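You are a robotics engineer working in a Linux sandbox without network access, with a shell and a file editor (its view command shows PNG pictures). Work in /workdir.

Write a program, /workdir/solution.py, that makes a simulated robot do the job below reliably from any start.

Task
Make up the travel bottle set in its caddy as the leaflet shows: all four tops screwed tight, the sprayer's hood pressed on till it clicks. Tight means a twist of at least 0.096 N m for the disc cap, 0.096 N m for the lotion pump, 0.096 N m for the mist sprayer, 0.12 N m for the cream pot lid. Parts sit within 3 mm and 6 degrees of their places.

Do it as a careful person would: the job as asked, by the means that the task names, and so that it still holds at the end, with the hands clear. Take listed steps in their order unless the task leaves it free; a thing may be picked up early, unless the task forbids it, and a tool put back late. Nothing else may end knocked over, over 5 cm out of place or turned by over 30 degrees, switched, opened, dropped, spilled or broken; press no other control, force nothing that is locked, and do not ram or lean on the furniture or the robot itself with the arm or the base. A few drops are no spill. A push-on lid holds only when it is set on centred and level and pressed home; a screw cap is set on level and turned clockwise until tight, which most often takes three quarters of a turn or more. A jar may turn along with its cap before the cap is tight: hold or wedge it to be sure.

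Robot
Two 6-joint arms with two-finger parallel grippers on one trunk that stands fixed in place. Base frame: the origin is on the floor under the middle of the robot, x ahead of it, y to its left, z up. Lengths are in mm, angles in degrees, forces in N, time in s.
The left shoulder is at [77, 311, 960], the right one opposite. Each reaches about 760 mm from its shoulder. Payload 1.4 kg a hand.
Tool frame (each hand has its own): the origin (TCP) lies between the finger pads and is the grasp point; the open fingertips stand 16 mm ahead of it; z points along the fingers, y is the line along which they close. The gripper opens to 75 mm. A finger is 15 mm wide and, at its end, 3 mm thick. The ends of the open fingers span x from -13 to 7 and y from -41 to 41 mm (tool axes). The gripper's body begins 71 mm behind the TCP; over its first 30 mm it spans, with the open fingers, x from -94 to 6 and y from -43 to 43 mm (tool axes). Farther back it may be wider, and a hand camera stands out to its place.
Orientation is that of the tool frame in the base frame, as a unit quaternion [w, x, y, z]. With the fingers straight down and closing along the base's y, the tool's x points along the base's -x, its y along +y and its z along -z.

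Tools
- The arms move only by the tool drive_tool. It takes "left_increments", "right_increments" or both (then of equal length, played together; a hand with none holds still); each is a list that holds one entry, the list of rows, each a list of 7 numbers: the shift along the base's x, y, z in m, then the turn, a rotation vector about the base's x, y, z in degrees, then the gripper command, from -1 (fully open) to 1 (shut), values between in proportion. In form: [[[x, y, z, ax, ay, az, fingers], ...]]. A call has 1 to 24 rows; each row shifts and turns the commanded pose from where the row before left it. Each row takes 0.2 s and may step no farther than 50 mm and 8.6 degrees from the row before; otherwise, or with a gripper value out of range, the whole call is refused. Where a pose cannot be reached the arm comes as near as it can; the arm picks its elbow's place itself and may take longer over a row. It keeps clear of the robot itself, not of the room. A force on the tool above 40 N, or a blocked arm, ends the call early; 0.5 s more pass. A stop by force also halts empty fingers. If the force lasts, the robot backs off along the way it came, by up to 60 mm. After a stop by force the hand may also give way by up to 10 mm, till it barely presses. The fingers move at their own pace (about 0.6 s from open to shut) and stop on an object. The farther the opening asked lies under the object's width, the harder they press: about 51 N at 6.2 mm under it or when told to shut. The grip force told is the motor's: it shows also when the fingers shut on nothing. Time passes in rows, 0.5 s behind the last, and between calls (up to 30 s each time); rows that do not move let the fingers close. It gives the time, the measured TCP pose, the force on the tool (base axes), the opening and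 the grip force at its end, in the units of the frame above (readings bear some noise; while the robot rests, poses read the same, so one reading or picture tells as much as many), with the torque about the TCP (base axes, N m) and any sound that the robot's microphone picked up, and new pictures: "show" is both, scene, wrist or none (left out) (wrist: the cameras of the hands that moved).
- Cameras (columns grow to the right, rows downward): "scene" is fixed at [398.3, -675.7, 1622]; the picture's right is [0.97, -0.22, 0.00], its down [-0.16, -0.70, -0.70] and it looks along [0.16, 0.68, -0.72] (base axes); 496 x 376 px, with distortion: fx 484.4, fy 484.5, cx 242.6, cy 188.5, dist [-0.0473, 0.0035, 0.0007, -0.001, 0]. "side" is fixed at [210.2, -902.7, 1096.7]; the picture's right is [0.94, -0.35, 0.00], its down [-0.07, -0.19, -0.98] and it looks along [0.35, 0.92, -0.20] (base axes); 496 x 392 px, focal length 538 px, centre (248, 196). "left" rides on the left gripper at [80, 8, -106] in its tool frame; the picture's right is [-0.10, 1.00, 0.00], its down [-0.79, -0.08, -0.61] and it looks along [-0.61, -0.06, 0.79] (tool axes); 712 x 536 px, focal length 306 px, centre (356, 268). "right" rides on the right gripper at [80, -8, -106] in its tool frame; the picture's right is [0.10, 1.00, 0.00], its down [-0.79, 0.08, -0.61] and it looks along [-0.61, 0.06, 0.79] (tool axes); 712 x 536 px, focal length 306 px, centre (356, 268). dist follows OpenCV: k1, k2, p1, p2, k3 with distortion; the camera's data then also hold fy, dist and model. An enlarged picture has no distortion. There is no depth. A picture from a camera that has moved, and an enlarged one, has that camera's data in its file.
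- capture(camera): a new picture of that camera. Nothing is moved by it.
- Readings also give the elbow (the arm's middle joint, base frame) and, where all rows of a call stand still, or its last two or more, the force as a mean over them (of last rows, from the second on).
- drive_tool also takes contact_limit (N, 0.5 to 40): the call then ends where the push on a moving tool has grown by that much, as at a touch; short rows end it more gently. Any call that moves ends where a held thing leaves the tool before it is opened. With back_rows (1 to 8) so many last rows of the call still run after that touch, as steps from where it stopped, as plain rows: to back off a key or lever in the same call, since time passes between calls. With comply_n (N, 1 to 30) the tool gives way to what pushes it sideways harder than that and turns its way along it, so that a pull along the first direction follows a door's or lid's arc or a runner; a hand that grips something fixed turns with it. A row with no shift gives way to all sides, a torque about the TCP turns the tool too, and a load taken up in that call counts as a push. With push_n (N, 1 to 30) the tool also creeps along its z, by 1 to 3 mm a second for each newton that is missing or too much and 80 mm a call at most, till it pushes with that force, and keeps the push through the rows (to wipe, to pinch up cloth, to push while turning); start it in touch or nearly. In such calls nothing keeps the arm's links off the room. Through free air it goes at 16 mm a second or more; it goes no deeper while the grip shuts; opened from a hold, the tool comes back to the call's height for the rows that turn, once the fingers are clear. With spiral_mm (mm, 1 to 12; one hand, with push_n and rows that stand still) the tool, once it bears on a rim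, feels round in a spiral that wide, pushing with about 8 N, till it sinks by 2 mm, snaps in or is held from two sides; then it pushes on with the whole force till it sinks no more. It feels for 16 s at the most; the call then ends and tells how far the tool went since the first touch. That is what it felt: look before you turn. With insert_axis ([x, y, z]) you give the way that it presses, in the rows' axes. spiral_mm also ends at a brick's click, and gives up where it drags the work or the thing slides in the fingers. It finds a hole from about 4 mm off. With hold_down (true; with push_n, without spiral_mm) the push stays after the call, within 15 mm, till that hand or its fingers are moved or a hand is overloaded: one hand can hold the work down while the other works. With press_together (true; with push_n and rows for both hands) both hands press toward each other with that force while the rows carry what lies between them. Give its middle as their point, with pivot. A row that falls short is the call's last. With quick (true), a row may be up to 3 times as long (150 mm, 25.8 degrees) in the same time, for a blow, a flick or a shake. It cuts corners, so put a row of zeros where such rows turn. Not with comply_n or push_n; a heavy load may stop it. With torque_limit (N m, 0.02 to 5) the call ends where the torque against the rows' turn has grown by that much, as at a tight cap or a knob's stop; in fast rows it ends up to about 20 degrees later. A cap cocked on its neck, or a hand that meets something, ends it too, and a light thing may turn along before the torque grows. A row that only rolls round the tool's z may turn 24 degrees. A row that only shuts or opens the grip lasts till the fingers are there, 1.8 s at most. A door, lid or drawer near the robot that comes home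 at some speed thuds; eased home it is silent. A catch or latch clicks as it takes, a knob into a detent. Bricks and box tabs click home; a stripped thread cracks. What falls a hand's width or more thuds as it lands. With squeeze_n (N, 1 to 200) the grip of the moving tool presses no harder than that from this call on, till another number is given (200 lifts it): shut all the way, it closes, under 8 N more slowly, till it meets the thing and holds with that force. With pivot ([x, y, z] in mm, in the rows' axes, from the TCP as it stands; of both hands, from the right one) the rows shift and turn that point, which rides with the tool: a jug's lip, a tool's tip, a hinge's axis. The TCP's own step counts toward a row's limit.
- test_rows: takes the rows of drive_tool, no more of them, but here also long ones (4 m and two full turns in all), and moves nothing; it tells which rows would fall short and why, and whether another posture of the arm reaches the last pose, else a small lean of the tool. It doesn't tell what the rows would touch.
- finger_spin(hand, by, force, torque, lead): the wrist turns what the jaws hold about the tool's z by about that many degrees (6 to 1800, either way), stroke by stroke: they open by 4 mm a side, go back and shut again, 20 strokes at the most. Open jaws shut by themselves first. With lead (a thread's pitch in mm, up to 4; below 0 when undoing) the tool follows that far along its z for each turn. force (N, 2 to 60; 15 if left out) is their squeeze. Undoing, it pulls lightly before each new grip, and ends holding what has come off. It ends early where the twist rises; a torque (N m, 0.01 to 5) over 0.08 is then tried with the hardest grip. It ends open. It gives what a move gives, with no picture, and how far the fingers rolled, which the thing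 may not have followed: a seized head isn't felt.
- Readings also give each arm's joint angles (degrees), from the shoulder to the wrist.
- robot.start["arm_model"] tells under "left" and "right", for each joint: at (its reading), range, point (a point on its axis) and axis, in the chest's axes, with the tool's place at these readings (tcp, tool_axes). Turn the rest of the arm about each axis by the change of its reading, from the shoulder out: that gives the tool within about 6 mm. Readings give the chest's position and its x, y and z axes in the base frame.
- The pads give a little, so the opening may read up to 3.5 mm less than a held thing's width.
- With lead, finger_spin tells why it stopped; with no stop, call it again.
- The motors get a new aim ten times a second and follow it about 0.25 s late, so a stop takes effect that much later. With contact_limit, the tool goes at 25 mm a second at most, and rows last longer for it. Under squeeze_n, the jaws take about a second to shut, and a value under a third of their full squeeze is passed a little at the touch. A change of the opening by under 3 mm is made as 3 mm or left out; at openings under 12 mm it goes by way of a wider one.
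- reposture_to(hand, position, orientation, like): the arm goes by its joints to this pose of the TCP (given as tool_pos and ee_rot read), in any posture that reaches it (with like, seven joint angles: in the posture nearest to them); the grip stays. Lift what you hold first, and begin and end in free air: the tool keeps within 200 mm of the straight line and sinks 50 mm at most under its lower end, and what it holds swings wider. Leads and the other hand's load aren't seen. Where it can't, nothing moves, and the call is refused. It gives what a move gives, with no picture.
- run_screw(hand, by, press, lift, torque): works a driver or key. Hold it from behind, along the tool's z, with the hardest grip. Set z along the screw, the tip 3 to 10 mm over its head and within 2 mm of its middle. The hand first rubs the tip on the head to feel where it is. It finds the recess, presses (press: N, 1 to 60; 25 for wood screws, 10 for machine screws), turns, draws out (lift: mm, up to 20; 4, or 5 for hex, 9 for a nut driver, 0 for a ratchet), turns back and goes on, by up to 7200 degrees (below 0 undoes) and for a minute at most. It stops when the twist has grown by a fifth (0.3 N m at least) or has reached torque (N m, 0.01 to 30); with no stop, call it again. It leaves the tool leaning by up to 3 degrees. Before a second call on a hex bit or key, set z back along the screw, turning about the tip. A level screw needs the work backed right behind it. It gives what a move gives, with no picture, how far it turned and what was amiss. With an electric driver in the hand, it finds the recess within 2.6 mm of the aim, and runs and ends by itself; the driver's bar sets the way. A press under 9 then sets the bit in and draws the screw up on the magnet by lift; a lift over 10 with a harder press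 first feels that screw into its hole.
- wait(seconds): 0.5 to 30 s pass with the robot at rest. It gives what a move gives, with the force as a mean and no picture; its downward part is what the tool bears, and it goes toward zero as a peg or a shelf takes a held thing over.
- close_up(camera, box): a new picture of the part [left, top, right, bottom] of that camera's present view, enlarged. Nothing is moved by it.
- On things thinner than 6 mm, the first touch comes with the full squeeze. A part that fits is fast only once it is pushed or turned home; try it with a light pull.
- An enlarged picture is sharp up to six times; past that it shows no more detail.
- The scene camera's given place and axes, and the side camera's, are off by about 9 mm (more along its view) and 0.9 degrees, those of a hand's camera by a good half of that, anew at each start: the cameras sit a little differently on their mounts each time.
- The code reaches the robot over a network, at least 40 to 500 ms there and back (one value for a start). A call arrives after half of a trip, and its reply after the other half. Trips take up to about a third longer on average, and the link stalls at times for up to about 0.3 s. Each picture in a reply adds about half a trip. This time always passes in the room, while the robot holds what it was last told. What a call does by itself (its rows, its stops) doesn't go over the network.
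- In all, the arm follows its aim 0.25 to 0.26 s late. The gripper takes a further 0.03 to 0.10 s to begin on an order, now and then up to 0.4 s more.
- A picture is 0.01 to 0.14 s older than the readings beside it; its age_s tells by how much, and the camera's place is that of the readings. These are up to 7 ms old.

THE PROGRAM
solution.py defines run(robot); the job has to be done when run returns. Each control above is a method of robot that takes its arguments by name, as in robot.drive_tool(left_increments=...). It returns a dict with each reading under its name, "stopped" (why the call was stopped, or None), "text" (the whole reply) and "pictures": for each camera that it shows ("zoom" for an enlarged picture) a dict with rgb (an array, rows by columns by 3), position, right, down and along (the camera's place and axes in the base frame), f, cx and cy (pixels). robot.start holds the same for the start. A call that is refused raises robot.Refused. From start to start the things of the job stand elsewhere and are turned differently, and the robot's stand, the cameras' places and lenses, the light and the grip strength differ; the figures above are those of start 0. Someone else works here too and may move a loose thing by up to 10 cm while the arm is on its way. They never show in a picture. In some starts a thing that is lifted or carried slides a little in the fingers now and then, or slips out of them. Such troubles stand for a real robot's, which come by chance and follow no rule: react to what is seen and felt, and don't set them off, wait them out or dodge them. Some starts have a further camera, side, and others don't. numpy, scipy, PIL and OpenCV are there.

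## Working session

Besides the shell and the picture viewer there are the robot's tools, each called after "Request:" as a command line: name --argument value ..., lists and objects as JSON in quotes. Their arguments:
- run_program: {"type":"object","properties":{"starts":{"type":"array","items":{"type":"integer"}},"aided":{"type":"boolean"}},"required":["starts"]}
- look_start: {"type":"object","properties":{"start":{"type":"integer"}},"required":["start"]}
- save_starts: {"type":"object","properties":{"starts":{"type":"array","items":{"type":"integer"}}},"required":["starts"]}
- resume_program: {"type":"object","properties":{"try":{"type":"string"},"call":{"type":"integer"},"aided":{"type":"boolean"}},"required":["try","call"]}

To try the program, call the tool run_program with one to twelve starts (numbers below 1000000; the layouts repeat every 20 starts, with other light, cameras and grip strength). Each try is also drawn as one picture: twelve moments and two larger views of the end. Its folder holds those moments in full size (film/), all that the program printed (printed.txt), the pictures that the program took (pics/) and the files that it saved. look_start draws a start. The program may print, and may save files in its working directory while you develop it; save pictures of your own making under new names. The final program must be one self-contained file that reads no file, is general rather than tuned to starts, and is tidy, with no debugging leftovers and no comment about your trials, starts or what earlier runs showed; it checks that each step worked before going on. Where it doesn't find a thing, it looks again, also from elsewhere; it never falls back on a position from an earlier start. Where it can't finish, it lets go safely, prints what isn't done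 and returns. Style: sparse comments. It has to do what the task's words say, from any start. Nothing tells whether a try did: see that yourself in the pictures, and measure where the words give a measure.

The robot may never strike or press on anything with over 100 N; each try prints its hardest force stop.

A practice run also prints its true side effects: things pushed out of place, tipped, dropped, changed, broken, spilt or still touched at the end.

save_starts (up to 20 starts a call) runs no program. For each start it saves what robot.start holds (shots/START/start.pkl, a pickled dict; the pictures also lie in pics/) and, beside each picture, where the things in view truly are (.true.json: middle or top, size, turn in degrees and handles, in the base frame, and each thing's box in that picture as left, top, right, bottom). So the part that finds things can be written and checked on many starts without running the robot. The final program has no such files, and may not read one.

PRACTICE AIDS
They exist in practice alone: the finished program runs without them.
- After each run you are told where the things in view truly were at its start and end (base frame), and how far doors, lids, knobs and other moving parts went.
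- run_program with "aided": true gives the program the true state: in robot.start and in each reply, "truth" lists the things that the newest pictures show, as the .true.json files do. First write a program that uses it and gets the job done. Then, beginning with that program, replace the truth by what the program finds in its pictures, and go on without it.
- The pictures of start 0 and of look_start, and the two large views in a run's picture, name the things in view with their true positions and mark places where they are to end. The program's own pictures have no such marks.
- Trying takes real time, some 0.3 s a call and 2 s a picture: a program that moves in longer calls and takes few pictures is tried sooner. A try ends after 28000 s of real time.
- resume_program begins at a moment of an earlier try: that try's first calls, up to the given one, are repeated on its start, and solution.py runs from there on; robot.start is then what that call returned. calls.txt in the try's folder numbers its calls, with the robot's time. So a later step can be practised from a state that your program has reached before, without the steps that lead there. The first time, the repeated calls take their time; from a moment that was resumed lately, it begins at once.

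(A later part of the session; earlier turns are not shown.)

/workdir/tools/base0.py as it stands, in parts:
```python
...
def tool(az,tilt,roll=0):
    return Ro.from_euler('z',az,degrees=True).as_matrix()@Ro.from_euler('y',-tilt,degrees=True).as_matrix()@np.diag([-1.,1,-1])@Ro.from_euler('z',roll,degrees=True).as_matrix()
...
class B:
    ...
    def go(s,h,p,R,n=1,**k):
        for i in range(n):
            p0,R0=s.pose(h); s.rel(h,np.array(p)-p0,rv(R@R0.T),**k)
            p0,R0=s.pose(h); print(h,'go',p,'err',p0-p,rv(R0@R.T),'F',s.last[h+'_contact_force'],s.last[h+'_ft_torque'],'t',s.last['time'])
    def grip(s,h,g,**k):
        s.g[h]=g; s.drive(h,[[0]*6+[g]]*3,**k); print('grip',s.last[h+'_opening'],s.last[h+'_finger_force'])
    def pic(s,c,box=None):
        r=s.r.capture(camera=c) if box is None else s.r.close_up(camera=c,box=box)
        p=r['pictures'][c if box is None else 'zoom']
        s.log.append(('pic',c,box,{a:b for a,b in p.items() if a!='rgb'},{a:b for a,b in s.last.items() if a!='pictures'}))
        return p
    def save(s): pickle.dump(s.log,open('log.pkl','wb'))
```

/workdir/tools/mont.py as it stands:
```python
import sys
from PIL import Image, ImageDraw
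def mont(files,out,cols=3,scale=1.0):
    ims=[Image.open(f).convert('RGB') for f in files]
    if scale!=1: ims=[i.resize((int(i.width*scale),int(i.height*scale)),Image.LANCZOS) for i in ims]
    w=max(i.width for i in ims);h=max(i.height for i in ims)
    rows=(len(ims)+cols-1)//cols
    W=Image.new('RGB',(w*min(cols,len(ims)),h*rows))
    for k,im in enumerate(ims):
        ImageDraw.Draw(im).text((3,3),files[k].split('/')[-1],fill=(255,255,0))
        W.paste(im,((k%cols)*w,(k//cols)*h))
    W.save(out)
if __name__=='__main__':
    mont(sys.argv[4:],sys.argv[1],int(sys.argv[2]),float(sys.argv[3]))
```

Request:
run_program --starts '[1]' --aided true

```text
start 1: the program ran to its end; ended at 31 s after 27 calls; force stops 0; side effects: none; picture: runs/005_start1/film.png
truly, at the start (base frame, mm): green refill bottle middle [500.0, 235.0, 792.0], turned -90.0 degrees; orange refill bottle middle [500.0, 160.0, 792.0], turned -90.0 degrees; blue refill bottle middle [500.0, 85.0, 792.0], turned -90.0 degrees; pink cream pot middle [500.0, 5.0, 773.0], turned -90.0 degrees; disc cap middle [490.0, -75.0, 760.0], turned -90.0 degrees; lotion pump middle [656.0, -110.0, 803.0], turned -90.0 degrees; mist sprayer middle [660.0, -185.0, 802.0], turned -90.0 degrees; sprayer hood middle [555.0, -185.0, 761.0], turned 180.0 degrees; cream pot lid middle [480.0, -160.0, 756.0], turned -90.0 degrees; grey work board middle [575.0, 25.0, 777.0], turned -90.0 degrees; bottle caddy middle [655.0, 110.0, 765.0], turned -90.0 degrees
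truly, at the end (base frame, mm): green refill bottle middle [500.0, 235.0, 792.0], turned -90.0 degrees; orange refill bottle middle [500.0, 160.0, 792.0], turned -90.0 degrees; blue refill bottle middle [500.0, 85.0, 792.0], turned -90.0 degrees; pink cream pot middle [500.0, 5.0, 773.0], turned -90.0 degrees; disc cap middle [490.0, -75.0, 760.0], turned -90.0 degrees; lotion pump middle [656.0, -110.0, 803.0], turned -90.0 degrees; mist sprayer middle [660.0, -185.0, 802.0], turned -90.0 degrees; sprayer hood middle [555.0, -185.0, 761.0], turned 180.0 degrees; cream pot lid middle [480.0, -160.0, 756.0], turned -90.0 degrees; bottle caddy middle [657.0, 92.0, 765.0], turned -91.0 degrees; bottle leaflet middle [895.0, 158.0, 873.0], turned -79.0 degrees; grey work board middle [575.0, 25.0, 777.0], turned -90.0 degrees; hair towel middle [576.0, 576.0, 763.0], its own corners [[556.0, 567.0, 745.0], [682.0, 479.0, 748.0], [667.0, 660.0, 745.0], [465.0, 712.0, 745.0]], 33% lying open; green work board middle [770.0, 55.0, 454.0], turned -90.0 degrees
left go (450, 350, 950) err [-3.4  1.6  1.8] [0.11 0.23 0.37] F [0.9, -0.2, 0.7] [0.07, 0.0, 0.03] t 2.9
grip 0.0 36.1
left go (640, 290, 860) err [0.7 0.6 0.9] [-0.07 -0.07  0.32] F [-7.0, -1.7, 0.0] [0.04, -0.03, 0.03] t 7.7
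left go (640, 290, 860) err [ 0.6 -1.   0. ] [-0.08  0.05  0.16] F [-1.4, -1.2, -0.5] [-0.01, -0.03, 0.01] t 8.7
left go (650, 280, 783) err [-1.1  1.4 -2.1] [-0.1   0.48 -0.6 ] F [-3.6, 0.5, 0.4] [-0.01, 0.04, -0.05] t 10.3
left go (650, 280, 783) err [ 0.5 -0.2 -4.8] [-0.36 -0.15 -0.07] F [0.0, 0.6, -1.8] [-0.03, -0.02, 0.0] t 11.3
[650.4 273.9 778.8] [5.9, 1.0, -1.3] [('bottle caddy', [655.0, 110.0, 765.0], -90.0)]
[649.8 269.8 779.1] [2.8, 1.8, 0.2] [('bottle caddy', [655.0, 110.0, 765.0], -90.0)]
[649.9 264.  779.1] [2.1, 0.4, -0.7] [('bottle caddy', [655.0, 110.0, 765.0], -90.0)]
[650.  258.7 779.6] [5.9, 0.5, -1.5] [('bottle caddy', [655.0, 110.0, 765.0], -90.0)]
[649.8 253.2 778.4] [2.0, -0.7, -0.6] [('bottle caddy', [655.0, 110.0, 765.0], -90.0)]
[650.4 251.9 778.9] [1.4, 1.3, -0.3] [('bottle caddy', [655.0, 110.0, 765.0], -90.0)]
[650.7 250.4 779.7] [2.1, 1.4, 0.2] [('bottle caddy', [655.0, 110.0, 765.0], -90.0)]
[650.7 248.5 780.2] [-0.9, 2.6, 0.7] [('bottle caddy', [655.0, 109.0, 765.0], -90.0)]
[651.6 239.8 781.3] [2.0, 0.9, -0.2] [('bottle caddy', [655.0, 108.0, 765.0], -90.0)]
[651.2 238.8 780.8] [-1.5, 1.9, 1.0] [('bottle caddy', [655.0, 108.0, 765.0], -90.0)]
[652.5 234.7 782.9] [3.5, 1.8, -0.1] [('bottle caddy', [656.0, 104.0, 765.0], -90.0)]
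[653.9 230.5 784.2] [4.5, 2.1, 0.1] [('bottle caddy', [657.0, 100.0, 765.0], -91.0)]
[654.6 223.3 784.1] [0.7, 1.5, 0.1] [('bottle caddy', [657.0, 93.0, 765.0], -91.0)]
[654.8 222.3 784.3] [3.2, 1.7, 0.2] [('bottle caddy', [657.0, 93.0, 765.0], -91.0)]
```

```bash
cd /workdir; ls -l --time-style=full-iso runs/004_start0/pics/000_left.png runs/004_start0/film.png | cut -c30-
cat > tools/fit0.py <<'E'
import numpy as np, cv2, json, glob, os
from scipy.spatial.transform import Rotation as Ro
np.set_printoptions(precision=2,suppress=True,linewidth=200)
def load(f):
    d=json.load(open(f[:-4]+'.json')); d={k:(np.array(v) if isinstance(v,list) else v) for k,v in d.items()}
    d['rgb']=cv2.imread(f)[:,:,::-1].copy(); return d
def camT(p):
    R=np.c_[p['right'],p['down'],p['along']]; U,_,V=np.linalg.svd(R); T=np.eye(4); T[:3,:3]=U@V; T[:3,3]=p['position']; return T
def proj(p,T,X):
    Y=(np.asarray(X,float)-T[:3,3])@T[:3,:3]; return np.c_[p['cx']+p['f']*Y[:,0]/Y[:,2],p['cy']+p['f']*Y[:,1]/Y[:,2]]
def box(c,s):
    c=np.array(c,float); s=np.array(s)/2; E=[]
    for a in range(3):
        for i in (-1,1):
            for j in (-1,1):
                d=np.zeros(3); d[(a+1)%3]=i; d[(a+2)%3]=j; e=np.eye(3)[a]
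                E.append((c+(d-e)*s,c+(d+e)*s))
    return E
if __name__=='__main__':
    P='/workdir/runs/004_start0/pics/'; out=[]
    for f in ['005_left','033_left','061_right','118_right']:
        p=load(P+f+'.png'); T=camT(p); im=p['rgb'].copy()
        E=box((575,25,744),(300,520,8))+box((655,110,751),(80,270,6))
        for y in (235,160,85): E+=box((500,y,785),(34,34,74))
        for a,b in E:
            u=proj(p,T,np.linspace(a,b,40))
            for q in u: cv2.circle(im,(int(q[0]),int(q[1])),1,(255,0,0),-1)
        out.append(im)
    cv2.imwrite('/tmp/a.png',np.vstack([np.hstack(out[:2]),np.hstack(out[2:])])[:,:,::-1])
E
python3 tools/fit0.py
```

```text
861 1970-01-01 00:00:00.000000000 +0000 runs/004_start0/film.png
958 1970-01-01 00:00:00.000000000 +0000 runs/004_start0/pics/000_left.png
```

View /tmp/a.png

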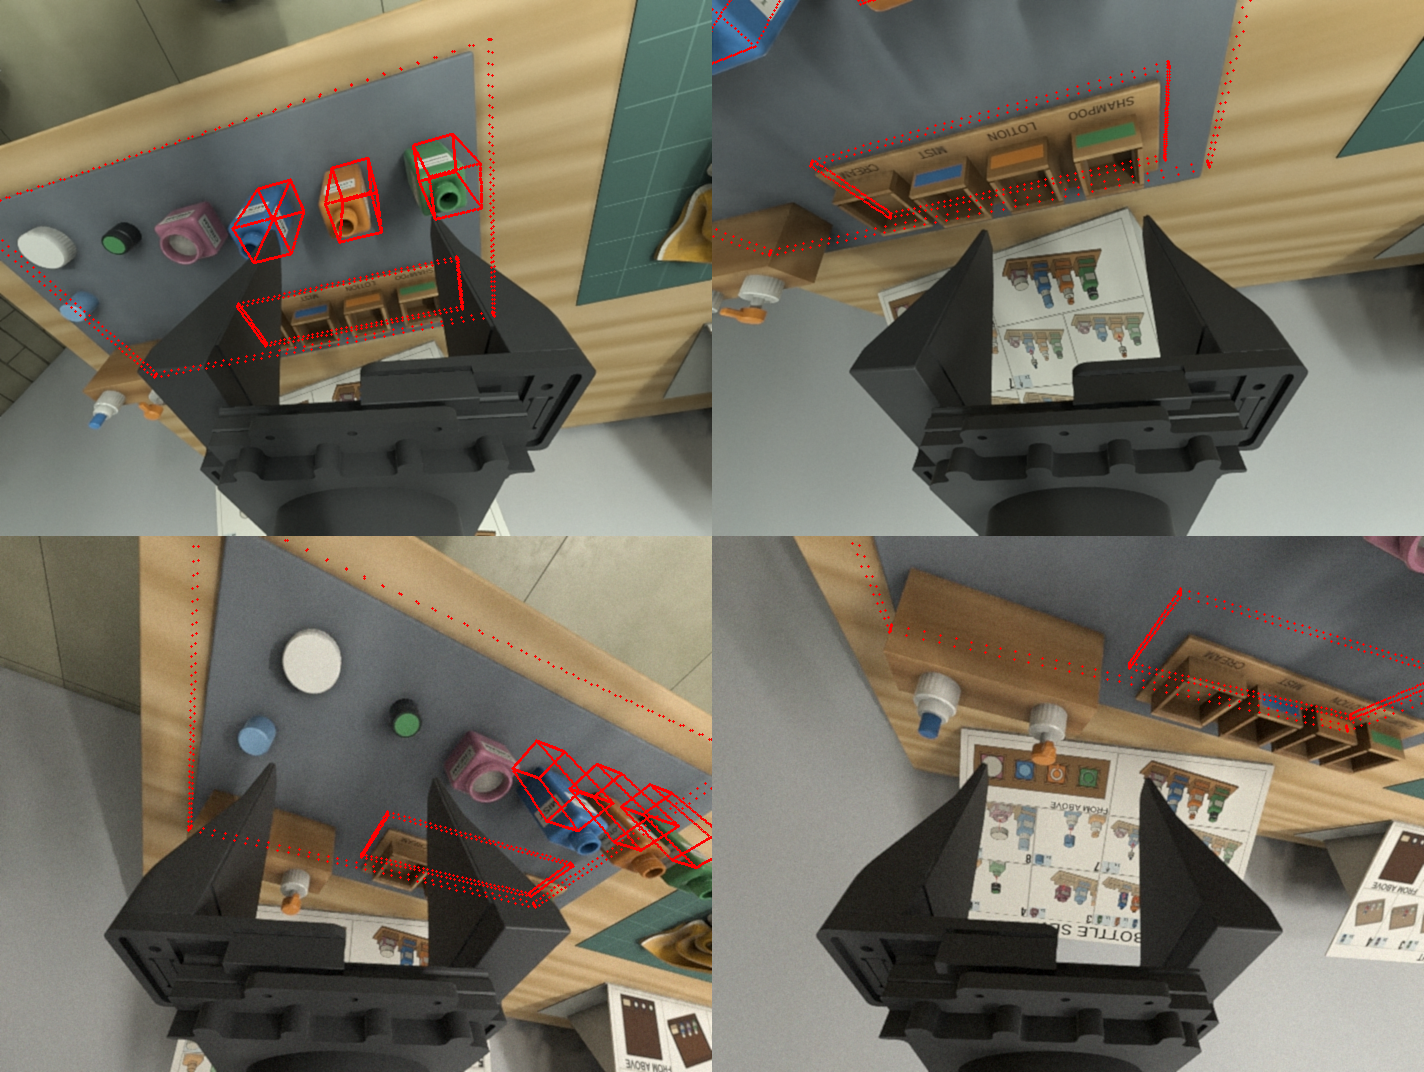

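```bash
cd /workdir; cat tools/base0.py > solution.py; cat >> solution.py <<'E'
L=[(400,150,950,-20,15),(440,160,900,-10,20),(470,200,900,20,15),(480,120,890,-50,20),(560,160,900,-15,25),(600,200,890,0,45),(560,260,900,-60,40),(420,200,890,-40,45),(470,100,890,10,45),(520,40,890,-30,40)]
Rr=[(400,-100,950,20,15),(440,-100,900,15,20),(480,-170,880,-20,15),(470,-60,890,60,20),(590,-150,900,15,35),(600,-120,900,-10,45),(520,-200,900,55,40),(420,-100,890,50,45),(470,-60,890,-10,45),(540,30,890,35,45)]
def run(robot):
    b=B(robot)
    b.go('right',(300,-400,960),tool(0,15))
    for h,V,s in (('left',L,1),('right',Rr,-1)):
        for k,(x,y,z,a,t) in enumerate(V):
            if k==0: b.g[h]=1
            if k==1: b.g[h]=-1
            if k==5: b.g[h]=0
            if k==7: b.g[h]=-1
            b.go(h,(x,y,z),tool(a,t),1,pad=2); b.pic(h)
        b.go(h,(400,s*350,980),tool(0,70),1,pad=2)
        for g in (-1,0,1):
            b.grip(h,g); b.pic(h)
        b.pic(h,[236,170,476,350])
        b.grip(h,-1)
    b.pic('scene')
    b.save()
E
```

```text
(no output)
```

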